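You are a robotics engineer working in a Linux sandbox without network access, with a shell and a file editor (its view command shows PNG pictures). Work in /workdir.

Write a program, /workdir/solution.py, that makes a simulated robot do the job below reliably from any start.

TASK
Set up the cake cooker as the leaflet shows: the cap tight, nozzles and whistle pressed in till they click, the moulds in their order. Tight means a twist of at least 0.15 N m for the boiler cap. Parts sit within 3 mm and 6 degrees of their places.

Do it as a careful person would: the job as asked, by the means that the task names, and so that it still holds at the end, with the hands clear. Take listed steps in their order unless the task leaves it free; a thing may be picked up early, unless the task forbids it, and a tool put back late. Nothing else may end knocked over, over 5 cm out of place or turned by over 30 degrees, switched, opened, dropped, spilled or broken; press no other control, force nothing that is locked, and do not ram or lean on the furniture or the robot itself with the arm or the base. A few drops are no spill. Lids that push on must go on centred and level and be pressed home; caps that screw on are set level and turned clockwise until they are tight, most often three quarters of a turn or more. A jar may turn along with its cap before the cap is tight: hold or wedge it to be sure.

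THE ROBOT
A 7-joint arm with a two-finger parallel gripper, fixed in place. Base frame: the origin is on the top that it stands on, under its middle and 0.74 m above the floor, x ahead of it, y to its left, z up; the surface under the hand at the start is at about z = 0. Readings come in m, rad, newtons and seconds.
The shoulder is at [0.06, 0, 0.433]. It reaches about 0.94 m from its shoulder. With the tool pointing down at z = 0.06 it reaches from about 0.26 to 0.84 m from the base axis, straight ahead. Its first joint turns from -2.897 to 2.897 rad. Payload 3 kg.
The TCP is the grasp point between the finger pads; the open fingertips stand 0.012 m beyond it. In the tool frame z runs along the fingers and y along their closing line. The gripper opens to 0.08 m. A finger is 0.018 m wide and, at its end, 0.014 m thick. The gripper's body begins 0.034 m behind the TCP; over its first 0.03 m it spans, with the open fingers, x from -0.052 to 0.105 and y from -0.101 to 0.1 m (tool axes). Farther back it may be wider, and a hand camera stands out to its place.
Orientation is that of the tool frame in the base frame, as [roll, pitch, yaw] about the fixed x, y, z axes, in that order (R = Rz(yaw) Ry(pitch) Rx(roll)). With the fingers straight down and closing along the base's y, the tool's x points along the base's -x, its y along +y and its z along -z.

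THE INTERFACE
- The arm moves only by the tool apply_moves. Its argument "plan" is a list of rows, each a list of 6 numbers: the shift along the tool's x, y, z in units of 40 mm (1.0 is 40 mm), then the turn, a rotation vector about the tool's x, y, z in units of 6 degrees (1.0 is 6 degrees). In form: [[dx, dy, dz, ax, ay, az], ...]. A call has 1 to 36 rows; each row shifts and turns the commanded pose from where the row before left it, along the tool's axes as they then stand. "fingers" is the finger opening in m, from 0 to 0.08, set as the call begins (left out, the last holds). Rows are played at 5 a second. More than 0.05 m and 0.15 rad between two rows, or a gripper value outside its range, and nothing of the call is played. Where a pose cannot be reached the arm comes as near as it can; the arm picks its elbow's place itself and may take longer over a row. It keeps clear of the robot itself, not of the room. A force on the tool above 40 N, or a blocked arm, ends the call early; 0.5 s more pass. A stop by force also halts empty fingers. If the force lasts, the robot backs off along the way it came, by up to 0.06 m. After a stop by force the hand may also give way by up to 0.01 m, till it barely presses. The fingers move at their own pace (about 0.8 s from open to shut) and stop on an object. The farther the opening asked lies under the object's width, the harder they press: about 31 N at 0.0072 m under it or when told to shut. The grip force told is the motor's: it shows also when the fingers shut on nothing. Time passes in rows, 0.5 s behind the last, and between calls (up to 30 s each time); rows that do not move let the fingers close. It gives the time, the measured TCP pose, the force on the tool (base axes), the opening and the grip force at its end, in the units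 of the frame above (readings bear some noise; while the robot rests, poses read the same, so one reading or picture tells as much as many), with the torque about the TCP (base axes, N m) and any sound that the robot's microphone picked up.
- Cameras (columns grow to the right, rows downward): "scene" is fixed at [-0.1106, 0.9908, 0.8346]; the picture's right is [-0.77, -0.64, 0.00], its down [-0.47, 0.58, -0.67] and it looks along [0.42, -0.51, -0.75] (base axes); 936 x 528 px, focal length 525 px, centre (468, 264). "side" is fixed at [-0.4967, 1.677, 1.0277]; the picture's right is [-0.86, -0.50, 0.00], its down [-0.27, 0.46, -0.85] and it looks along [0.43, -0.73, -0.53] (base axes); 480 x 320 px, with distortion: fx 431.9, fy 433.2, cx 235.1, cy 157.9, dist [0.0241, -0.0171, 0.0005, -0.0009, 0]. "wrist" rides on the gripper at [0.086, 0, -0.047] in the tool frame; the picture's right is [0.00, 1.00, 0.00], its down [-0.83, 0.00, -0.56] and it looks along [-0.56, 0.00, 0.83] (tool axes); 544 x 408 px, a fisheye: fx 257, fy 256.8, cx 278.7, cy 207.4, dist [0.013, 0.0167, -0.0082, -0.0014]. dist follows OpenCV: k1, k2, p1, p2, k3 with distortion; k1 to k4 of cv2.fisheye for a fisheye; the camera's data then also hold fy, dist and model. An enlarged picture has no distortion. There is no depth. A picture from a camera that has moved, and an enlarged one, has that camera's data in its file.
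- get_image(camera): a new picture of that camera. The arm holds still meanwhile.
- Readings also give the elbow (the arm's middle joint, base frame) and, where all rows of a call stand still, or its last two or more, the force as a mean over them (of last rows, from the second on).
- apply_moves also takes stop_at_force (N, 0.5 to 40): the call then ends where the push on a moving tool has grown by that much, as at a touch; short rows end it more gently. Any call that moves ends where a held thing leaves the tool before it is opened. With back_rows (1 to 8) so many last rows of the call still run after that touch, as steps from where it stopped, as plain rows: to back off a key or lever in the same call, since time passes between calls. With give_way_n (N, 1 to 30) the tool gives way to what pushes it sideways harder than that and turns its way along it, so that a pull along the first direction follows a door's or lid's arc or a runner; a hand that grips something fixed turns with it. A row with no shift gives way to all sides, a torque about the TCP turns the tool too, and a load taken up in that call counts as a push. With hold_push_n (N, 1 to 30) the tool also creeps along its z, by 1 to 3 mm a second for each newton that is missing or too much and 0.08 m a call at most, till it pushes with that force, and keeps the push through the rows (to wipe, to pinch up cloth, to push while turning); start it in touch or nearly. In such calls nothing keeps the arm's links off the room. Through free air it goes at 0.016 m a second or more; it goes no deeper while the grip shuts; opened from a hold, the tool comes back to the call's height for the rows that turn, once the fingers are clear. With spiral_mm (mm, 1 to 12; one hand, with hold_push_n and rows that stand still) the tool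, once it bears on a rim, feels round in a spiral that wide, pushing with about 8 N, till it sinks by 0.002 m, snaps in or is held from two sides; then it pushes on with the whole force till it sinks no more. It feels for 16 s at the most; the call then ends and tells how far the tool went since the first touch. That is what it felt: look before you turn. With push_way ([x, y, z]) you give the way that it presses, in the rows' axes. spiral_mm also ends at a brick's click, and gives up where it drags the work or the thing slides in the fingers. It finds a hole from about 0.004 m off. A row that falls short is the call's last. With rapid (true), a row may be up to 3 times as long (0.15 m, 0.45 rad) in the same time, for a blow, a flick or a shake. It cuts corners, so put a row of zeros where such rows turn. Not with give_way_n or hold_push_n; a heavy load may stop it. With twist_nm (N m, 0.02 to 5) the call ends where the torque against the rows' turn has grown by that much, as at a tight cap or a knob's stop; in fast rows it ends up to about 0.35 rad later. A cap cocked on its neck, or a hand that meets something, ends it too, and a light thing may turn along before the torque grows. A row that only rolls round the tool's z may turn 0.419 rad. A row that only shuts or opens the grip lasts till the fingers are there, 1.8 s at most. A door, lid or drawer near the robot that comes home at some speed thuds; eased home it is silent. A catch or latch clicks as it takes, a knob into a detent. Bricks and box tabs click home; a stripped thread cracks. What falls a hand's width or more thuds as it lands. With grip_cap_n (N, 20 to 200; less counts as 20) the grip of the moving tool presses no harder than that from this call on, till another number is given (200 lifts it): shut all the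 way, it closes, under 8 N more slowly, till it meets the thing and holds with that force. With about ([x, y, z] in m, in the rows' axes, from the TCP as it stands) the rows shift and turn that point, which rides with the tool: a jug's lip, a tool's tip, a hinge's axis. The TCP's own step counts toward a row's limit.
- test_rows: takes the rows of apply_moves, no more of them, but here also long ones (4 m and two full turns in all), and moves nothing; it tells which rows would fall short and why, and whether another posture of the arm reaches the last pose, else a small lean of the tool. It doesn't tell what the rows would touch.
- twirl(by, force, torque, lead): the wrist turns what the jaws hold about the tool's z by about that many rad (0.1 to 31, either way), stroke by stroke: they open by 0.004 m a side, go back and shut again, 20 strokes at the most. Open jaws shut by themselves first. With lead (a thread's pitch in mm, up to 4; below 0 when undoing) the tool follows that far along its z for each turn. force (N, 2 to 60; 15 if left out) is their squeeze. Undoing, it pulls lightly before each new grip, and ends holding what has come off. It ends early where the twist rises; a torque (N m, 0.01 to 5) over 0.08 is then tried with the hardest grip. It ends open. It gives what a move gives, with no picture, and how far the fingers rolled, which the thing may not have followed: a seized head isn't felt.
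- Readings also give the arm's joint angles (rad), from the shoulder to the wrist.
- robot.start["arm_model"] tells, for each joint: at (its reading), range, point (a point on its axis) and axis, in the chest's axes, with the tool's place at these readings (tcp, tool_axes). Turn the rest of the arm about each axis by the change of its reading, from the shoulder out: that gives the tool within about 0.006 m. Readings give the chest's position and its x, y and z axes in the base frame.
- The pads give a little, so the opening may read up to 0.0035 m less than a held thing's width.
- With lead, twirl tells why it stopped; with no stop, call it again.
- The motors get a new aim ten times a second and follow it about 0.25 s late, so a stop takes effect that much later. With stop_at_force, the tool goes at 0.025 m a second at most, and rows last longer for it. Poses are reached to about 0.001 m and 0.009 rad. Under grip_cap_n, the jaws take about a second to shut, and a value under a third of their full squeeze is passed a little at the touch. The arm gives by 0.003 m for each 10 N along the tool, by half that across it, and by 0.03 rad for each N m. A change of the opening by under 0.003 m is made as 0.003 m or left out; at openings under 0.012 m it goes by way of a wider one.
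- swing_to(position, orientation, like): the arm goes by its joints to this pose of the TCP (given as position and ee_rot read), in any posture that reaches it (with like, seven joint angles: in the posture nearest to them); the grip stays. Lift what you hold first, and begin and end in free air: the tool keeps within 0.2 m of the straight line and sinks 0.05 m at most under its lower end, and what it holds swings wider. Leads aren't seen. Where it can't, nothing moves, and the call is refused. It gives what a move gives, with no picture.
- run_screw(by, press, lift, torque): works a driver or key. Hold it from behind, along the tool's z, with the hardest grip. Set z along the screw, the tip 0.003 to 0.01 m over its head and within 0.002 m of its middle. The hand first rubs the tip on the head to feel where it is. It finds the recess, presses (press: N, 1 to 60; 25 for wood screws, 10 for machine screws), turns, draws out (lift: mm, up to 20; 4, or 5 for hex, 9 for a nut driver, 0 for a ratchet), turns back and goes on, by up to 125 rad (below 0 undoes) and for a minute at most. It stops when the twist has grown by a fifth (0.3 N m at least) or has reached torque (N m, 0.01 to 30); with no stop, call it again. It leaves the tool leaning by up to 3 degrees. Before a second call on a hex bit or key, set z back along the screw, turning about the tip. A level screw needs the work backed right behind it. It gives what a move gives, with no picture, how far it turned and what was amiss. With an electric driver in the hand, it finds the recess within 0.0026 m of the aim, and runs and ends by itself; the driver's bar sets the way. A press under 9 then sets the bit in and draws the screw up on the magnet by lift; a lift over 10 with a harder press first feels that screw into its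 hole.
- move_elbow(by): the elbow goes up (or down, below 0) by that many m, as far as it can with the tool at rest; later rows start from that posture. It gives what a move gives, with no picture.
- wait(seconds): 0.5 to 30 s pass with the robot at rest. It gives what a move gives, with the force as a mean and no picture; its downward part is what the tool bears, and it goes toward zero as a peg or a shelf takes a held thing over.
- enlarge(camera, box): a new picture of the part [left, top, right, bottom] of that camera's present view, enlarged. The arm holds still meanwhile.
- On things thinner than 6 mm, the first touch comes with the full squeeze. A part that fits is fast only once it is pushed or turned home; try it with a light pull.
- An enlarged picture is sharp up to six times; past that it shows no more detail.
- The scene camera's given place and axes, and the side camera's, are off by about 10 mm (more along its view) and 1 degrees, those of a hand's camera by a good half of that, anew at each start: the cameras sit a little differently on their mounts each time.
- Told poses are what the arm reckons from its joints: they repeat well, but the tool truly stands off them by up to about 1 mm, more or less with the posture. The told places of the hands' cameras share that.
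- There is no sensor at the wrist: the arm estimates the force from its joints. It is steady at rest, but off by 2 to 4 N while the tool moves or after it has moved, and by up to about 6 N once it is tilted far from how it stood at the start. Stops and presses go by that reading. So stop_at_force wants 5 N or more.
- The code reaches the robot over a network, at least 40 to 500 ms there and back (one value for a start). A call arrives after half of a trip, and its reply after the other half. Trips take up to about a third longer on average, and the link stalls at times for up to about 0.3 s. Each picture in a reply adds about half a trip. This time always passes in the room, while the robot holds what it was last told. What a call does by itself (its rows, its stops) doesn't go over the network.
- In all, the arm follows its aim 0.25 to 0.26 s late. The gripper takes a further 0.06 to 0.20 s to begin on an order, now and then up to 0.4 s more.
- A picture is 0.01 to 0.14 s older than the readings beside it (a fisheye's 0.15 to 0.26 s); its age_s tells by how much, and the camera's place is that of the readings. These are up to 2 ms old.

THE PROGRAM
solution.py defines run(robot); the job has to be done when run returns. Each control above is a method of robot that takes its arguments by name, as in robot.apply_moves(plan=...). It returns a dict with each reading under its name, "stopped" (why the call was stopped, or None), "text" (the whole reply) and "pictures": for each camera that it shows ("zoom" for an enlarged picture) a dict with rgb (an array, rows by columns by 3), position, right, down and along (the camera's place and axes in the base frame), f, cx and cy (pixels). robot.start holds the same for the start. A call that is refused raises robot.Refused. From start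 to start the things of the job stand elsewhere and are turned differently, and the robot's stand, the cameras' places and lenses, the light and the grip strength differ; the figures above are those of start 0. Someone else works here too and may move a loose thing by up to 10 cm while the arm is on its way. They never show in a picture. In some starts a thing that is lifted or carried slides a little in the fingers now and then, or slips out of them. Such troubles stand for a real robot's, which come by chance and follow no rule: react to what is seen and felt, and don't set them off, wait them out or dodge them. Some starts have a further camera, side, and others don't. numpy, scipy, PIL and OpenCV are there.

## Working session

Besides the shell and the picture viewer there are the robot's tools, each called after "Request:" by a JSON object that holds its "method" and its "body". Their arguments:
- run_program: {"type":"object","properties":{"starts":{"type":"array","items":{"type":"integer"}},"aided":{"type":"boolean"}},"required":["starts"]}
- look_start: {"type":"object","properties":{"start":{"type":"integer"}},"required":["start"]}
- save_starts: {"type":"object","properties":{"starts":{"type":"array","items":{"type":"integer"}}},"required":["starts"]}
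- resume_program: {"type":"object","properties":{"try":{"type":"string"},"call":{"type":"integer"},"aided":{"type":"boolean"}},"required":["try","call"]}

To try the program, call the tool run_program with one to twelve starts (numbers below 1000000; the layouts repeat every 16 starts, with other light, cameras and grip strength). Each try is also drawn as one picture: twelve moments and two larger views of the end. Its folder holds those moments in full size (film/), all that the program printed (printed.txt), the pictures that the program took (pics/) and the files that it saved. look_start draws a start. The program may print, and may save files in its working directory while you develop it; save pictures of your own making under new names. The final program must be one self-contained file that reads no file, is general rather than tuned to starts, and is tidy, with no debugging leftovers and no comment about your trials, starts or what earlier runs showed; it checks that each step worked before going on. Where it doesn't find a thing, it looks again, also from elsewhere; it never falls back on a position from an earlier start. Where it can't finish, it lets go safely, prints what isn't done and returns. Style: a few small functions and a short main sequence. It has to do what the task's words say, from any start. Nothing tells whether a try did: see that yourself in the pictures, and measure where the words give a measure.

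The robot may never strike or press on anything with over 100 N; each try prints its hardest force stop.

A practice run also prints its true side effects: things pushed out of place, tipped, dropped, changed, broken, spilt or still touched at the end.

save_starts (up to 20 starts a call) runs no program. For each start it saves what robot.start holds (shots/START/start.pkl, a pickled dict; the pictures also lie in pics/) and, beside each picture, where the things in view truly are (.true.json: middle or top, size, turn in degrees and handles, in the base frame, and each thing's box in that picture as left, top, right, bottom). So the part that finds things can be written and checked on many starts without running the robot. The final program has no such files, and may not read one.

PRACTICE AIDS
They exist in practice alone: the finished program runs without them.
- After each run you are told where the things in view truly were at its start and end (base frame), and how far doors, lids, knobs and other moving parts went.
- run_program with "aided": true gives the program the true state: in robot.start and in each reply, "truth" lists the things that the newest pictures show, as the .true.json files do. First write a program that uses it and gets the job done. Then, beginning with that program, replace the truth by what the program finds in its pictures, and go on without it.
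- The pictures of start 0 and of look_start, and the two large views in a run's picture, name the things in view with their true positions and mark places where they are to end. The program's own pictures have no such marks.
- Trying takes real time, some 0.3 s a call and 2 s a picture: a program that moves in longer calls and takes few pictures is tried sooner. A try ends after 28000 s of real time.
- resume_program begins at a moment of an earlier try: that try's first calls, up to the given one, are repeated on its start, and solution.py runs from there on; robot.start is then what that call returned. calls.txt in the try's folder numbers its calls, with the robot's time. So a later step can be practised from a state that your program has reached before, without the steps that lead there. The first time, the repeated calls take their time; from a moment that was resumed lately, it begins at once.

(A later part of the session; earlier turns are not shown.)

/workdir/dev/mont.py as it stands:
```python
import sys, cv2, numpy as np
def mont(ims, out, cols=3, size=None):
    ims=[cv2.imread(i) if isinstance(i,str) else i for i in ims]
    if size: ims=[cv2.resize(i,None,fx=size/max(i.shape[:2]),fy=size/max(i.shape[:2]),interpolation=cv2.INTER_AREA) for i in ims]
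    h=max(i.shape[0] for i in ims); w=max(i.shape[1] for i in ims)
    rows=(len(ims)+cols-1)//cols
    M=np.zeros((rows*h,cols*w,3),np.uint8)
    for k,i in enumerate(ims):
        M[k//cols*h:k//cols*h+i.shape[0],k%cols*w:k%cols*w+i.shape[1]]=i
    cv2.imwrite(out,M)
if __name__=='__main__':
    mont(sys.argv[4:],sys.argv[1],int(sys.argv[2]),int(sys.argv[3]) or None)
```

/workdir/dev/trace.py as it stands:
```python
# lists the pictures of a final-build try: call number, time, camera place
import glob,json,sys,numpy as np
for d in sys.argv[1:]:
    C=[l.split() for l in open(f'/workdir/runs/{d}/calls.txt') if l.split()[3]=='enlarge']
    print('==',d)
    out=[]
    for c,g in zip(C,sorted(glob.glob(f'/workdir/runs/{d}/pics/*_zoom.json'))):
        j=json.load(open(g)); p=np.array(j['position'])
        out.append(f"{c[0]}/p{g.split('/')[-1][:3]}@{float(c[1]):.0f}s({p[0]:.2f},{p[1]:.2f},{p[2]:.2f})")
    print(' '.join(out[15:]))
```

Request:
{"method": "run_program", "body": {"starts": [304,305,306,307,308,309,310,311]}}

```text
start 304: the program ran to its end; ended at 728 s after 509 calls; force stops 0; side effects: none; picture: runs/035_start304/film.png
truly, at the start (base frame, m): cake boiler middle [0.27, 0.41, 0.05], turned -90.0 degrees; green bamboo mould middle [0.38, 0.12, 0.038], turned -90.0 degrees; mould lid middle [0.25, 0.2, 0.023], turned -90.0 degrees; pink bamboo mould middle [0.38, 0.04, 0.038], turned -90.0 degrees; mould lid middle [0.25, 0.12, 0.023], turned -90.0 degrees; yellow bamboo mould middle [0.396, 0.37, 0.034], turned -117.0 degrees; mould lid middle [0.25, 0.04, 0.023], turned -90.0 degrees; cake pusher middle [0.278, 0.731, 0.051], turned -140.0 degrees; steam nozzle middle [0.165, 0.817, 0.024], turned 36.0 degrees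; steam nozzle middle [0.173, 0.747, 0.024], turned -97.0 degrees; steam nozzle middle [0.192, 0.597, 0.024], turned -73.0 degrees; boiler cap middle [0.293, 0.581, 0.018], turned 7.0 degrees; bamboo whistle middle [0.395, 0.78, 0.059], turned -90.0 degrees; cake cooker leaflet middle [0.577, 0.404, 0.133], turned -90.0 degrees; mould tray middle [0.31, 0.12, 0.007], turned -90.0 degrees
truly, at the end (base frame, m): cake boiler middle [0.27, 0.409, 0.05], turned -90.0 degrees; green bamboo mould middle [0.239, 0.485, 0.136], turned -18.0 degrees; mould lid middle [0.238, 0.484, 0.177], turned 10.0 degrees; pink bamboo mould middle [0.238, 0.41, 0.136], turned -29.0 degrees; mould lid middle [0.238, 0.409, 0.177], turned -51.0 degrees; yellow bamboo mould middle [0.237, 0.335, 0.136], turned -57.0 degrees; mould lid middle [0.237, 0.334, 0.177], turned -39.0 degrees; cake pusher middle [0.315, 0.414, 0.127], turned 127.0 degrees; steam nozzle middle [0.238, 0.334, 0.102], turned -64.0 degrees; steam nozzle middle [0.238, 0.409, 0.102], turned 172.0 degrees; steam nozzle middle [0.238, 0.484, 0.102], turned -83.0 degrees; boiler cap middle [0.314, 0.329, 0.096], turned -2.0 degrees; bamboo whistle middle [0.316, 0.494, 0.135], turned 179.0 degrees; cake cooker leaflet middle [0.577, 0.404, 0.133], turned -90.0 degrees; nozzle board middle [0.31, 0.7, 0.013], turned -90.0 degrees; mould tray middle [0.31, 0.12, 0.007], turned -90.0 degrees
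The cake cooker is set up.

start 305: the program ran to its end; ended at 947 s after 545 calls; force stops 0; side effects: none; picture: runs/035_start305/film.png
truly, at the start (base frame, m): cake boiler middle [0.279, 0.323, 0.05], turned -89.0 degrees; green bamboo mould middle [0.38, 0.02, 0.038], turned -90.0 degrees; mould lid middle [0.25, 0.1, 0.023], turned -90.0 degrees; pink bamboo mould middle [0.38, -0.06, 0.038], turned -90.0 degrees; mould lid middle [0.25, 0.02, 0.023], turned -90.0 degrees; yellow bamboo mould middle [0.347, 0.125, 0.038], turned 171.0 degrees; mould lid middle [0.25, -0.06, 0.023], turned -90.0 degrees; cake pusher middle [0.296, 0.671, 0.051], turned 124.0 degrees; steam nozzle middle [0.194, 0.62, 0.024], turned -167.0 degrees; steam nozzle middle [0.134, 0.711, 0.015], turned 85.0 degrees; steam nozzle middle [0.178, 0.517, 0.024], turned -158.0 degrees; boiler cap middle [0.317, 0.5, 0.018], turned 37.0 degrees; bamboo whistle middle [0.395, 0.68, 0.059], turned -90.0 degrees; cake cooker leaflet middle [0.581, 0.314, 0.133], turned -89.0 degrees; nozzle board middle [0.31, 0.6, 0.013], turned -90.0 degrees
truly, at the end (base frame, m): cake boiler middle [0.279, 0.322, 0.05], turned -89.0 degrees; green bamboo mould middle [0.246, 0.397, 0.136], turned -9.0 degrees; mould lid middle [0.246, 0.397, 0.177], turned -49.0 degrees; pink bamboo mould middle [0.247, 0.322, 0.136], turned -28.0 degrees; mould lid middle [0.247, 0.321, 0.177], turned -39.0 degrees; yellow bamboo mould middle [0.248, 0.247, 0.136], turned 162.0 degrees; mould lid middle [0.248, 0.247, 0.177], turned -19.0 degrees; cake pusher middle [0.325, 0.329, 0.127], turned 104.0 degrees; steam nozzle middle [0.247, 0.322, 0.102], turned -11.0 degrees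; steam nozzle middle [0.248, 0.247, 0.102], turned -27.0 degrees; steam nozzle middle [0.246, 0.397, 0.102], turned -168.0 degrees; boiler cap middle [0.324, 0.243, 0.096], turned 37.0 degrees; bamboo whistle middle [0.324, 0.408, 0.135], turned 160.0 degrees; cake cooker leaflet middle [0.581, 0.314, 0.133], turned -89.0 degrees; nozzle board middle [0.31, 0.6, 0.013], turned -90.0 degrees; mould tray middle [0.31, 0.02, 0.007], turned -90.0 degrees
The cake cooker is set up.

start 306: the program ran to its end; ended at 904 s after 554 calls; force stops 0; side effects: none; picture: runs/035_start306/film.png
truly, at the start (base frame, m): cake boiler middle [0.292, 0.367, 0.05], turned -93.0 degrees; green bamboo mould middle [0.38, 0.07, 0.038], turned -90.0 degrees; mould lid middle [0.25, 0.15, 0.023], turned -90.0 degrees; pink bamboo mould middle [0.38, -0.01, 0.038], turned -90.0 degrees; mould lid middle [0.25, 0.07, 0.023], turned -90.0 degrees; yellow bamboo mould middle [0.417, 0.186, 0.038], turned -52.0 degrees; mould lid middle [0.25, -0.01, 0.023], turned -90.0 degrees; cake pusher middle [0.26, 0.707, 0.051], turned 80.0 degrees; steam nozzle middle [0.184, 0.802, 0.018], turned 175.0 degrees; steam nozzle middle [0.168, 0.682, 0.024], turned -180.0 degrees; steam nozzle middle [0.239, 0.622, 0.024], turned 70.0 degrees; boiler cap middle [0.291, 0.546, 0.018], turned -94.0 degrees; bamboo whistle middle [0.395, 0.73, 0.059], turned -90.0 degrees; cake cooker leaflet middle [0.575, 0.345, 0.133], turned -89.0 degrees; mould tray middle [0.31, 0.07, 0.007], turned -90.0 degrees; nozzle board middle [0.31, 0.65, 0.013], turned -90.0 degrees
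truly, at the end (base frame, m): cake boiler middle [0.291, 0.367, 0.05], turned -94.0 degrees; green bamboo mould middle [0.264, 0.444, 0.136], turned -31.0 degrees; mould lid middle [0.263, 0.443, 0.177], turned 1.0 degrees; pink bamboo mould middle [0.26, 0.37, 0.136], turned -20.0 degrees; mould lid middle [0.259, 0.369, 0.177], turned -48.0 degrees; yellow bamboo mould middle [0.255, 0.294, 0.136], turned -153.0 degrees; mould lid middle [0.254, 0.294, 0.177], turned -19.0 degrees; cake pusher middle [0.338, 0.369, 0.127], turned 60.0 degrees; steam nozzle middle [0.255, 0.294, 0.102], turned -66.0 degrees; steam nozzle middle [0.26, 0.369, 0.102], turned 161.0 degrees; steam nozzle middle [0.264, 0.443, 0.102], turned 77.0 degrees; boiler cap middle [0.33, 0.284, 0.096], turned -114.0 degrees; bamboo whistle middle [0.343, 0.448, 0.135], turned 150.0 degrees; cake cooker leaflet middle [0.575, 0.345, 0.133], turned -89.0 degrees; nozzle board middle [0.31, 0.65, 0.013], turned -90.0 degrees; mould tray middle [0.31, 0.07, 0.007], turned -90.0 degrees
The cake cooker is set up.

start 307: the program ran to its end; ended at 970 s after 631 calls; force stops 0; side effects: none; picture: runs/035_start307/film.png
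truly, at the start (base frame, m): cake boiler middle [0.27, 0.31, 0.05], turned -90.0 degrees; green bamboo mould middle [0.38, 0.02, 0.038], turned -90.0 degrees; mould lid middle [0.25, 0.1, 0.023], turned -90.0 degrees; pink bamboo mould middle [0.38, -0.06, 0.038], turned -90.0 degrees; mould lid middle [0.25, 0.02, 0.023], turned -90.0 degrees; yellow bamboo mould middle [0.408, 0.31, 0.034], turned 114.0 degrees; mould lid middle [0.25, -0.06, 0.023], turned -90.0 degrees; cake pusher middle [0.392, 0.737, 0.051], turned 38.0 degrees; steam nozzle middle [0.21, 0.473, 0.024], turned -1.0 degrees; steam nozzle middle [0.127, 0.694, 0.015], turned 134.0 degrees; steam nozzle middle [0.192, 0.547, 0.024], turned 51.0 degrees; boiler cap middle [0.413, 0.389, 0.009], turned -58.0 degrees; bamboo whistle middle [0.395, 0.68, 0.059], turned -90.0 degrees
truly, at the end (base frame, m): cake boiler middle [0.27, 0.31, 0.05], turned -90.0 degrees; green bamboo mould middle [0.239, 0.386, 0.136], turned -10.0 degrees; mould lid middle [0.239, 0.385, 0.177], turned 10.0 degrees; pink bamboo mould middle [0.238, 0.31, 0.136], turned -19.0 degrees; mould lid middle [0.238, 0.311, 0.177], turned -39.0 degrees; yellow bamboo mould middle [0.238, 0.235, 0.136], turned -145.0 degrees; mould lid middle [0.238, 0.234, 0.177], turned -19.0 degrees; cake pusher middle [0.316, 0.314, 0.127], turned -81.0 degrees; steam nozzle middle [0.238, 0.385, 0.102], turned 18.0 degrees; steam nozzle middle [0.238, 0.31, 0.102], turned 4.0 degrees; steam nozzle middle [0.238, 0.235, 0.102], turned 21.0 degrees; boiler cap middle [0.314, 0.23, 0.096], turned -18.0 degrees; bamboo whistle middle [0.316, 0.395, 0.135], turned 160.0 degrees; cake cooker leaflet middle [0.578, 0.336, 0.133], turned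 -91.0 degrees; nozzle board middle [0.31, 0.6, 0.013], turned -90.0 degrees; mould tray middle [0.31, 0.02, 0.007], turned -90.0 degrees
The cake cooker is set up.

start 308: the program ran to its end; ended at 762 s after 522 calls; force stops 0; side effects: none; picture: runs/035_start308/film.png
truly, at the start (base frame, m): cake boiler middle [0.279, 0.298, 0.05], turned -90.0 degrees; green bamboo mould middle [0.38, 0.02, 0.038], turned -90.0 degrees; mould lid middle [0.25, 0.1, 0.023], turned -90.0 degrees; pink bamboo mould middle [0.38, -0.06, 0.038], turned -90.0 degrees; mould lid middle [0.25, 0.02, 0.023], turned -90.0 degrees; yellow bamboo mould middle [0.388, 0.109, 0.038], turned -95.0 degrees; mould lid middle [0.25, -0.06, 0.023], turned -90.0 degrees; cake pusher middle [0.413, 0.694, 0.051], turned 21.0 degrees; steam nozzle middle [0.234, 0.704, 0.024], turned -57.0 degrees; steam nozzle middle [0.171, 0.508, 0.024], turned -22.0 degrees; steam nozzle middle [0.117, 0.641, 0.015], turned -72.0 degrees; boiler cap middle [0.289, 0.48, 0.018], turned -127.0 degrees; bamboo whistle middle [0.372, 0.687, 0.059], turned -89.0 degrees; cake cooker leaflet middle [0.579, 0.288, 0.133], turned -89.0 degrees; mould tray middle [0.31, 0.02, 0.007], turned -90.0 degrees; nozzle board middle [0.288, 0.606, 0.013], turned -89.0 degrees
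truly, at the end (base frame, m): cake boiler middle [0.279, 0.298, 0.05], turned -90.0 degrees; green bamboo mould middle [0.247, 0.373, 0.136], turned -12.0 degrees; mould lid middle [0.247, 0.373, 0.177], turned 20.0 degrees; pink bamboo mould middle [0.247, 0.298, 0.136], turned -20.0 degrees; mould lid middle [0.246, 0.299, 0.177], turned -40.0 degrees; yellow bamboo mould middle [0.246, 0.223, 0.136], turned -107.0 degrees; mould lid middle [0.246, 0.224, 0.177], turned -20.0 degrees; cake pusher middle [0.325, 0.303, 0.127], turned -88.0 degrees; steam nozzle middle [0.247, 0.298, 0.102], turned -128.0 degrees; steam nozzle middle [0.247, 0.373, 0.102], turned 45.0 degrees; steam nozzle middle [0.247, 0.223, 0.102], turned 91.0 degrees; boiler cap middle [0.323, 0.218, 0.096], turned -167.0 degrees; bamboo whistle middle [0.325, 0.383, 0.135], turned -179.0 degrees; cake cooker leaflet middle [0.579, 0.288, 0.133], turned -89.0 degrees; mould tray middle [0.31, 0.02, 0.007], turned -90.0 degrees; nozzle board middle [0.288, 0.606, 0.013], turned -89.0 degrees
The cake cooker is set up.

start 309: the program ran to its end; ended at 747 s after 486 calls; force stops 0; side effects: none; picture: runs/035_start309/film.png
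truly, at the start (base frame, m): cake boiler middle [0.276, 0.307, 0.05], turned -85.0 degrees; green bamboo mould middle [0.38, 0.02, 0.038], turned -90.0 degrees; mould lid middle [0.25, 0.1, 0.023], turned -90.0 degrees; pink bamboo mould middle [0.38, -0.06, 0.038], turned -90.0 degrees; mould lid middle [0.25, 0.02, 0.023], turned -90.0 degrees; yellow bamboo mould middle [0.439, 0.317, 0.034], turned -110.0 degrees; mould lid middle [0.25, -0.06, 0.023], turned -90.0 degrees; cake pusher middle [0.312, 0.717, 0.051], turned 107.0 degrees; steam nozzle middle [0.213, 0.575, 0.024], turned -90.0 degrees; steam nozzle middle [0.197, 0.489, 0.024], turned 77.0 degrees; steam nozzle middle [0.126, 0.695, 0.015], turned 140.0 degrees; boiler cap middle [0.422, 0.41, 0.009], turned -20.0 degrees; bamboo whistle middle [0.376, 0.673, 0.059], turned -92.0 degrees; mould tray middle [0.31, 0.02, 0.007], turned -90.0 degrees; cake cooker leaflet middle [0.582, 0.351, 0.133], turned -88.0 degrees
truly, at the end (base frame, m): cake boiler middle [0.276, 0.308, 0.05], turned -85.0 degrees; green bamboo mould middle [0.237, 0.38, 0.136], turned -10.0 degrees; mould lid middle [0.238, 0.38, 0.177], turned 10.0 degrees; pink bamboo mould middle [0.244, 0.305, 0.136], turned -20.0 degrees; mould lid middle [0.243, 0.306, 0.177], turned -29.0 degrees; yellow bamboo mould middle [0.25, 0.231, 0.136], turned -85.0 degrees; mould lid middle [0.25, 0.231, 0.177], turned -19.0 degrees; cake pusher middle [0.321, 0.317, 0.127], turned -53.0 degrees; steam nozzle middle [0.244, 0.305, 0.102], turned -25.0 degrees; steam nozzle middle [0.237, 0.38, 0.102], turned 127.0 degrees; steam nozzle middle [0.25, 0.23, 0.102], turned 51.0 degrees; boiler cap middle [0.326, 0.232, 0.096], turned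 19.0 degrees; bamboo whistle middle [0.314, 0.396, 0.135], turned -92.0 degrees; cake cooker leaflet middle [0.582, 0.351, 0.133], turned -88.0 degrees; nozzle board middle [0.287, 0.597, 0.013], turned -92.0 degrees; mould tray middle [0.31, 0.02, 0.007], turned -90.0 degrees
The cake cooker is set up.

start 310: the program ran to its end; ended at 1357 s after 753 calls; force stops 0; side effects: none; picture: runs/035_start310/film.png
truly, at the start (base frame, m): cake boiler middle [0.274, 0.254, 0.05], turned -96.0 degrees; green bamboo mould middle [0.38, -0.03, 0.038], turned -90.0 degrees; mould lid middle [0.25, 0.05, 0.023], turned -90.0 degrees; pink bamboo mould middle [0.38, -0.11, 0.038], turned -90.0 degrees; mould lid middle [0.25, -0.03, 0.023], turned -90.0 degrees; yellow bamboo mould middle [0.357, 0.081, 0.038], turned -155.0 degrees; mould lid middle [0.25, -0.11, 0.023], turned -90.0 degrees; cake pusher middle [0.398, 0.676, 0.051], turned 140.0 degrees; steam nozzle middle [0.166, 0.619, 0.024], turned 158.0 degrees; steam nozzle middle [0.125, 0.404, 0.015], turned -180.0 degrees; steam nozzle middle [0.239, 0.441, 0.024], turned -174.0 degrees; boiler cap middle [0.41, 0.279, 0.009], turned -18.0 degrees; bamboo whistle middle [0.395, 0.63, 0.059], turned -90.0 degrees; mould tray middle [0.31, -0.03, 0.007], turned -90.0 degrees; cake cooker leaflet middle [0.578, 0.308, 0.133], turned -89.0 degrees
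truly, at the end (base frame, m): cake boiler middle [0.273, 0.254, 0.05], turned -97.0 degrees; green bamboo mould middle [0.25, 0.332, 0.136], turned -10.0 degrees; mould lid middle [0.249, 0.332, 0.177], turned 9.0 degrees; pink bamboo mould middle [0.241, 0.258, 0.136], turned -142.0 degrees; mould lid middle [0.242, 0.258, 0.177], turned -13.0 degrees; yellow bamboo mould middle [0.233, 0.184, 0.136], turned 28.0 degrees; mould lid middle [0.233, 0.183, 0.177], turned -17.0 degrees; cake pusher middle [0.318, 0.253, 0.127], turned 58.0 degrees; steam nozzle middle [0.232, 0.183, 0.102], turned 132.0 degrees; steam nozzle middle [0.241, 0.258, 0.102], turned 120.0 degrees; steam nozzle middle [0.25, 0.332, 0.102], turned -164.0 degrees; boiler cap middle [0.307, 0.169, 0.096], turned -18.0 degrees; bamboo whistle middle [0.328, 0.333, 0.135], turned -100.0 degrees; cake cooker leaflet middle [0.578, 0.308, 0.133], turned -89.0 degrees; nozzle board middle [0.31, 0.55, 0.013], turned -90.0 degrees; mould tray middle [0.31, -0.032, 0.007], turned -90.0 degrees
The cake cooker is set up.

start 311: the program ran to its end; ended at 804 s after 544 calls; force stops 0; side effects: none; picture: runs/035_start311/film.png
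truly, at the start (base frame, m): cake boiler middle [0.27, 0.31, 0.05], turned -90.0 degrees; green bamboo mould middle [0.38, 0.02, 0.038], turned -90.0 degrees; mould lid middle [0.25, 0.1, 0.023], turned -90.0 degrees; pink bamboo mould middle [0.38, -0.06, 0.038], turned -90.0 degrees; mould lid middle [0.25, 0.02, 0.023], turned -90.0 degrees; yellow bamboo mould middle [0.408, 0.373, 0.034], turned -37.0 degrees; mould lid middle [0.25, -0.06, 0.023], turned -90.0 degrees; cake pusher middle [0.503, 0.7, 0.01], turned 83.0 degrees; steam nozzle middle [0.195, 0.71, 0.024], turned 77.0 degrees; steam nozzle middle [0.213, 0.636, 0.024], turned 161.0 degrees; steam nozzle middle [0.19, 0.533, 0.024], turned -175.0 degrees; boiler cap middle [0.432, 0.521, 0.018], turned 113.0 degrees; bamboo whistle middle [0.395, 0.68, 0.059], turned -90.0 degrees; cake cooker leaflet middle [0.584, 0.281, 0.133], turned -91.0 degrees; mould tray middle [0.31, 0.02, 0.007], turned -90.0 degrees
truly, at the end (base frame, m): cake boiler middle [0.27, 0.31, 0.05], turned -90.0 degrees; green bamboo mould middle [0.238, 0.386, 0.136], turned -10.0 degrees; mould lid middle [0.239, 0.386, 0.177], turned 10.0 degrees; pink bamboo mould middle [0.239, 0.311, 0.136], turned -19.0 degrees; mould lid middle [0.239, 0.31, 0.177], turned -40.0 degrees; yellow bamboo mould middle [0.239, 0.235, 0.136], turned -25.0 degrees; mould lid middle [0.24, 0.235, 0.177], turned -15.0 degrees; cake pusher middle [0.316, 0.314, 0.127], turned -130.0 degrees; steam nozzle middle [0.238, 0.235, 0.102], turned -33.0 degrees; steam nozzle middle [0.238, 0.31, 0.102], turned 141.0 degrees; steam nozzle middle [0.238, 0.385, 0.102], turned -49.0 degrees; boiler cap middle [0.314, 0.23, 0.096], turned 123.0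 degrees; bamboo whistle middle [0.316, 0.395, 0.135], turned 160.0 degrees; cake cooker leaflet middle [0.584, 0.281, 0.133], turned -91.0 degrees; nozzle board middle [0.31, 0.6, 0.013], turned -90.0 degrees; mould tray middle [0.31, 0.02, 0.007], turned -90.0 degrees
The cake cooker is set up.
```

```bash
cd /workdir; python3 dev/trace.py 035_start310 035_start307 | sed 's/([0-9.,-]*,\(0\.[0-9]*\))/&/g' | cut -c1-6000
```

```text
== 035_start310
55/p068@112s(0.35,0.29,0.16) 67/p083@131s(0.24,0.18,0.23) 68/p084@132s(0.24,0.18,0.23) 71/p087@134s(0.24,0.18,0.20) 72/p088@135s(0.24,0.18,0.20) 78/p095@142s(0.24,0.18,0.24) 166/p199@342s(0.43,0.56,0.22) 178/p212@363s(0.35,0.26,0.29) 179/p213@363s(0.35,0.26,0.29) 182/p216@366s(0.35,0.26,0.26) 183/p217@366s(0.35,0.26,0.26) 192/p227@381s(0.35,0.26,0.29) 197/p232@389s(0.47,0.71,0.22) 212/p248@417s(0.36,0.19,0.28) 213/p249@418s(0.36,0.19,0.28) 216/p252@420s(0.36,0.19,0.26) 217/p254@421s(0.36,0.19,0.26) 225/p262@432s(0.36,0.19,0.29) 231/p268@441s(0.27,0.37,0.17) 243/p281@460s(0.29,0.27,0.23) 244/p282@461s(0.29,0.27,0.23) 247/p285@463s(0.29,0.27,0.21) 248/p286@464s(0.29,0.27,0.21) 257/p296@479s(0.29,0.27,0.24) 263/p302@488s(0.13,0.33,0.16) 275/p315@507s(0.18,0.21,0.23) 276/p316@508s(0.18,0.21,0.23) 279/p319@510s(0.18,0.21,0.21) 280/p320@511s(0.18,0.21,0.21) 289/p330@525s(0.18,0.21,0.24) 295/p336@536s(0.21,0.57,0.18) 311/p353@562s(0.13,0.50,0.29) 314/p356@568s(0.27,0.42,0.29) 317/p359@573s(0.27,0.59,0.29) 323/p366@588s(0.14,0.45,0.13) 333/p376@605s(0.19,0.14,0.24) 334/p377@606s(0.19,0.14,0.24) 337/p380@609s(0.19,0.14,0.22) 338/p381@609s(0.19,0.14,0.22) 347/p391@624s(0.19,0.14,0.25) 353/p397@632s(0.33,-0.07,0.20) 364/p409@654s(0.28,0.27,0.29) 365/p410@655s(0.28,0.27,0.29) 368/p413@657s(0.28,0.27,0.26) 369/p414@658s(0.28,0.27,0.26) 377/p422@670s(0.28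,0.27,0.29) 383/p428@680s(0.33,-0.07,0.20) 401/p447@708s(0.41,0.06,0.29) 404/p450@714s(0.37,-0.10,0.30) 407/p453@720s(0.51,-0.05,0.28) 413/p460@739s(0.30,-0.06,0.15) 441/p489@800s(0.43,0.49,0.29) 444/p492@805s(0.39,0.34,0.29) 447/p496@811s(0.27,0.45,0.29) 453/p502@821s(0.03,0.30,0.49) 456/p505@824s(0.18,0.28,0.49) 459/p508@828s(0.30,0.18,0.49) 462/p511@831s(0.36,0.04,0.49) 465/p514@834s(0.34,-0.12,0.49) 468/p517@838s(0.25,-0.24,0.49) 474/p524@860s(0.29,-0.05,0.15) 489/p539@886s(0.51,0.00,0.26) 492/p542@891s(0.39,-0.06,0.30) 495/p545@897s(0.41,0.10,0.29) 501/p552@913s(0.41,-0.12,0.18) 514/p565@936s(0.34,0.25,0.20) 515/p566@937s(0.34,0.25,0.20) 518/p569@939s(0.34,0.25,0.17) 519/p570@940s(0.34,0.25,0.17) 525/p576@949s(0.34,0.25,0.20) 531/p583@961s(0.29,0.08,0.20) 546/p598@985s(0.37,0.18,0.29) 549/p601@991s(0.39,0.01,0.30) 552/p604@996s(0.50,0.10,0.27) 558/p611@1027s(0.35,0.17,0.17) 572/p625@1047s(0.34,0.23,0.28) 575/p628@1052s(0.38,0.07,0.28) 578/p631@1058s(0.49,0.19,0.28) 584/p638@1083s(0.35,0.17,0.17) 607/p661@1124s(0.40,-0.02,0.29) 610/p665@1130s(0.33,-0.17,0.29) 613/p668@1135s(0.48,-0.16,0.29) 622/p677@1154s(0.36,-0.11,0.19) 634/p689@1176s(0.33,0.16,0.20) 635/p690@1177s(0.33,0.16,0.20) 638/p693@1180s(0.33,0.16,0.17) 639/p694@1180s(0.33,0.16,0.17) 646/p702@1190s(0.33,0.16,0.20) 652/p708@1204s(0.23,0.07,0.20) 666/p722@1227s(0.23,0.30,0.34) 667/p723@1228s(0.23,0.30,0.34) 670/p726@1230s(0.23,0.30,0.32) 671/p727@1231s(0.23,0.30,0.32) 679/p735@1242s(0.23,0.30,0.35) 685/p741@1252s(0.19,-0.02,0.19) 698/p755@1274s(0.22,0.21,0.33) 699/p756@1275s(0.22,0.21,0.33) 702/p759@1277s(0.22,0.21,0.31) 703/p760@1278s(0.22,0.21,0.31) 711/p768@1290s(0.22,0.21,0.34) 717/p774@1301s(0.20,-0.10,0.19) 729/p787@1322s(0.20,0.14,0.33) 730/p788@1323s(0.20,0.14,0.33) 733/p791@1325s(0.20,0.14,0.31) 734/p792@1326s(0.20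,0.14,0.31) 742/p800@1337s(0.20,0.14,0.34) 747/p805@1346s(0.21,0.32,0.37) 750/p808@1352s(0.32,0.19,0.37) 753/p811@1357s(0.36,0.33,0.36)
== 035_start307
55/p067@92s(0.35,0.36,0.16) 66/p081@107s(0.28,0.17,0.23) 67/p082@108s(0.28,0.17,0.23) 70/p085@109s(0.28,0.17,0.20) 71/p086@109s(0.28,0.17,0.21) 79/p095@118s(0.28,0.17,0.24) 149/p180@266s(0.46,0.72,0.22) 163/p195@286s(0.33,0.32,0.29) 164/p196@287s(0.33,0.32,0.29) 167/p199@288s(0.33,0.32,0.26) 168/p200@288s(0.33,0.32,0.26) 176/p209@299s(0.33,0.32,0.29) 181/p214@307s(0.42,0.79,0.23) 194/p228@329s(0.35,0.26,0.29) 195/p229@329s(0.35,0.26,0.29) 198/p233@330s(0.35,0.26,0.27) 199/p234@331s(0.35,0.26,0.27) 205/p240@338s(0.35,0.26,0.30) 211/p246@344s(0.24,0.40,0.17) 223/p259@360s(0.29,0.33,0.23) 224/p260@360s(0.29,0.33,0.23) 227/p263@362s(0.29,0.33,0.21) 228/p264@362s(0.29,0.33,0.21) 237/p274@375s(0.29,0.33,0.24) 243/p280@382s(0.17,0.47,0.16) 257/p295@400s(0.10,0.54,0.29) 260/p298@405s(0.25,0.47,0.29) 263/p302@409s(0.23,0.63,0.29) 269/p308@423s(0.20,0.68,0.15) 282/p322@442s(0.18,0.26,0.23) 283/p323@443s(0.18,0.26,0.23) 286/p326@444s(0.18,0.26,0.21) 287/p327@445s(0.18,0.26,0.21) 294/p335@454s(0.18,0.26,0.24) 301/p343@486s(0.20,0.58,0.10) 324/p367@520s(0.28,0.54,0.29) 327/p370@525s(0.40,0.43,0.29) 330/p373@529s(0.43,0.59,0.29) 336/p380@560s(0.37,0.48,0.17) 360/p405@598s(0.22,0.64,0.29) 363/p408@602s(0.35,0.56,0.29) 366/p411@608s(0.36,0.72,0.29) 372/p418@630s(0.41,0.64,0.08) 392/p439@664s(0.38,0.60,0.29) 395/p442@668s(0.36,0.44,0.29) 398/p445@672s(0.23,0.54,0.29) 404/p451@685s(0.39,0.44,0.14) 418/p466@706s(0.22,0.19,0.25) 419/p467@706s(0.22,0.19,0.25) 422/p470@708s(0.22,0.18,0.23) 423/p471@708s(0.22,0.18,0.23) 432/p480@720s(0.22,0.19,0.26) 438/p486@727s(0.33,-0.02,0.20) 451/p500@747s(0.27,0.33,0.29) 452/p501@747s(0.27,0.33,0.29) 455/p504@749s(0.27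,0.33,0.27) 456/p505@749s(0.27,0.33,0.27) 464/p513@759s(0.27,0.33,0.29) 470/p519@767s(0.32,-0.06,0.20) 483/p533@787s(0.22,0.25,0.29) 484/p534@788s(0.22,0.25,0.29) 487/p537@789s(0.22,0.25,0.27) 488/p538@790s(0.22,0.25,0.27) 495/p545@798s(0.22,0.25,0.29) 501/p551@806s(0.35,0.27,0.20) 516/p567@829s(0.28,0.19,0.29) 517/p568@830s(0.28,0.19,0.29) 520/p571@831s(0.28,0.19,0.27) 521/p572@832s(0.28,0.19,0.27) 527/p578@839s(0.28,0.19,0.29) 533/p584@850s(0.22,0.12,0.20) 544/p596@866s(0.22,0.35,0.34) 545/p597@867s(0.22,0.35,0.34) 548/p600@868s(0.22,0.35,0.32) 549/p601@868s(0.22,0.35,0.32) 557/p609@878s(0.22,0.35,0.35) 563/p615@886s(0.20,0.01,0.19) 576/p629@905s(0.22,0.26,0.34) 577/p630@905s(0.22,0.26,0.34) 580/p633@906s(0.22,0.26,0.31) 581/p634@907s(0.22,0.26,0.31) 587/p640@914s(0.21,0.26,0.34) 593/p646@922s(0.20,-0.05,0.19) 607/p660@942s(0.22,0.19,0.33) 608/p661@942s(0.22,0.19,0.33) 611/p664@944s(0.22,0.19,0.31) 612/p665@944s(0.22,0.19,0.31) 620/p674@954s(0.22,0.19,0.34) 625/p679@961s(0.18,0.33,0.37) 628/p682@965s(0.29,0.22,0.37) 631/p685@970s(0.34,0.38,0.37)
```

View /workdir/runs/035_start310/film.png

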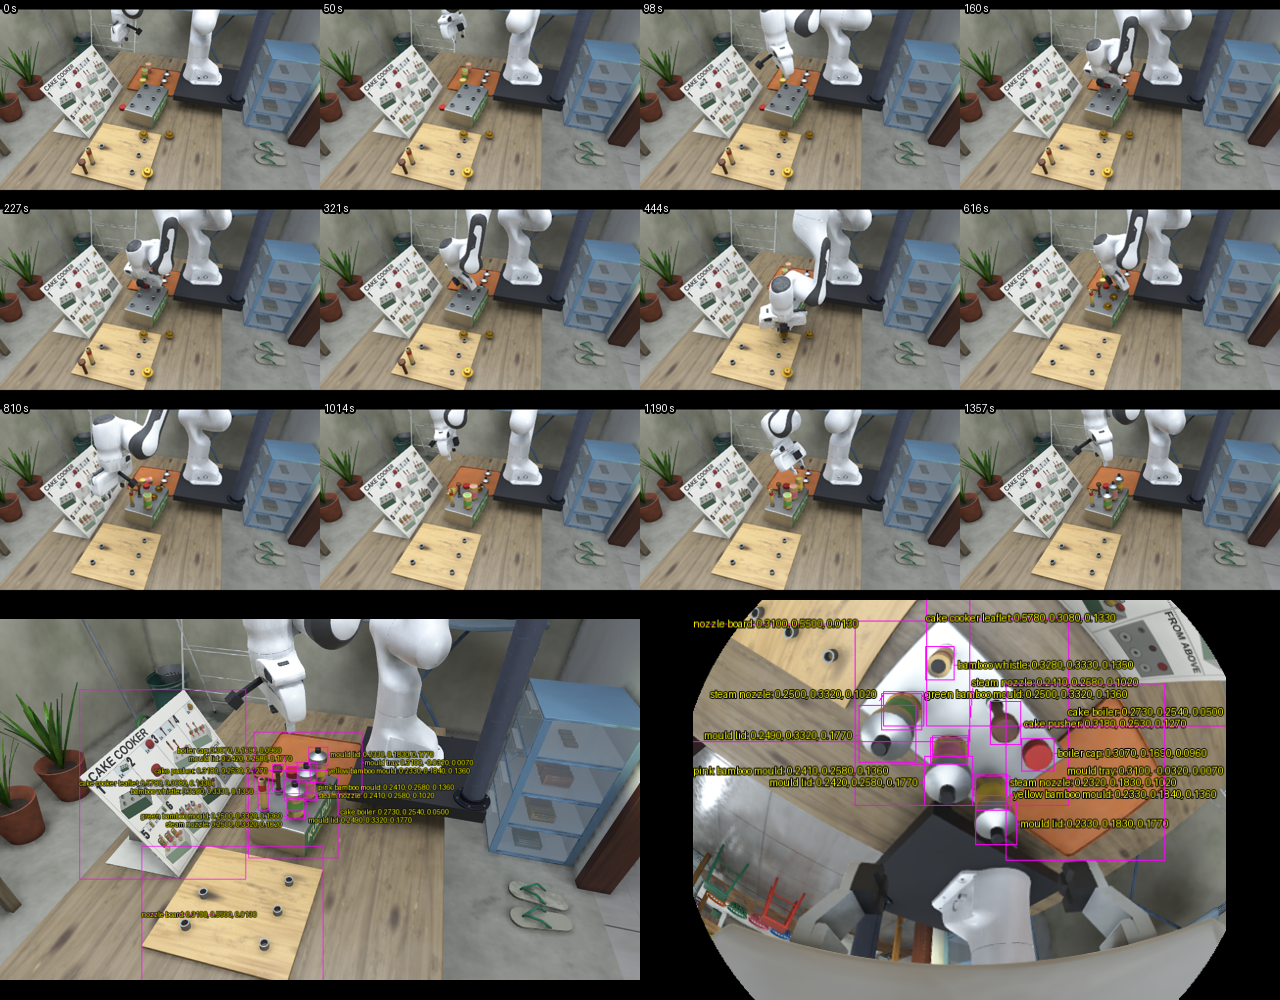

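```bash
cd /workdir && python3 - <<'EOF'
import sys,cv2
sys.path.insert(0,'/workdir/dev')
from mont import mont
ims=[]
for n in ('353','428','447','460','489','496','514','524','539','552','583','598','611','625','638','661'):
    im=cv2.resize(cv2.imread(f'/workdir/runs/035_start310/pics/{n}_zoom.png'),(320,320)); cv2.putText(im,n,(5,22),0,0.8,(255,255,255),2); ims.append(im)
mont(ims,'/workdir/dev/m.png',4)
EOF
sed -n '413,441p' runs/035_start310/calls.txt | tr '\n' ';'; echo;  sed -n '558,572p' runs/035_start310/calls.txt | tr '\n' ';'
```

```text
413 738.7 s enlarge;414 739.4 s test_rows;415 742.2 s apply_moves;416 743.7 s apply_moves;417 745.1 s apply_moves;418 746.6 s apply_moves;419 748.6 s apply_moves;420 750.1 s apply_moves;421 751.5 s apply_moves;422 752.9 s apply_moves;423 754.8 s apply_moves;424 756.4 s apply_moves;425 758.0 s apply_moves;426 762.7 s apply_moves;427 763.9 s apply_moves;428 764.5 s test_rows;429 767.4 s apply_moves;430 771.6 s swing_to;431 776.8 s apply_moves;432 778.5 s apply_moves;433 784.7 s apply_moves;434 785.9 s apply_moves;435 787.5 s apply_moves;436 789.0 s apply_moves;437 790.8 s apply_moves;438 791.5 s test_rows;439 793.0 s apply_moves;440 799.7 s apply_moves;441 800.0 s enlarge;
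558 1027.1 s enlarge;559 1027.9 s test_rows;560 1030.7 s apply_moves;561 1032.1 s apply_moves;562 1033.5 s apply_moves;563 1035.0 s apply_moves;564 1037.1 s apply_moves;565 1038.3 s apply_moves;566 1039.7 s apply_moves;567 1041.1 s apply_moves;568 1042.6 s apply_moves;569 1043.1 s test_rows;570 1044.7 s apply_moves;571 1046.9 s apply_moves;572 1047.3 s enlarge;
```

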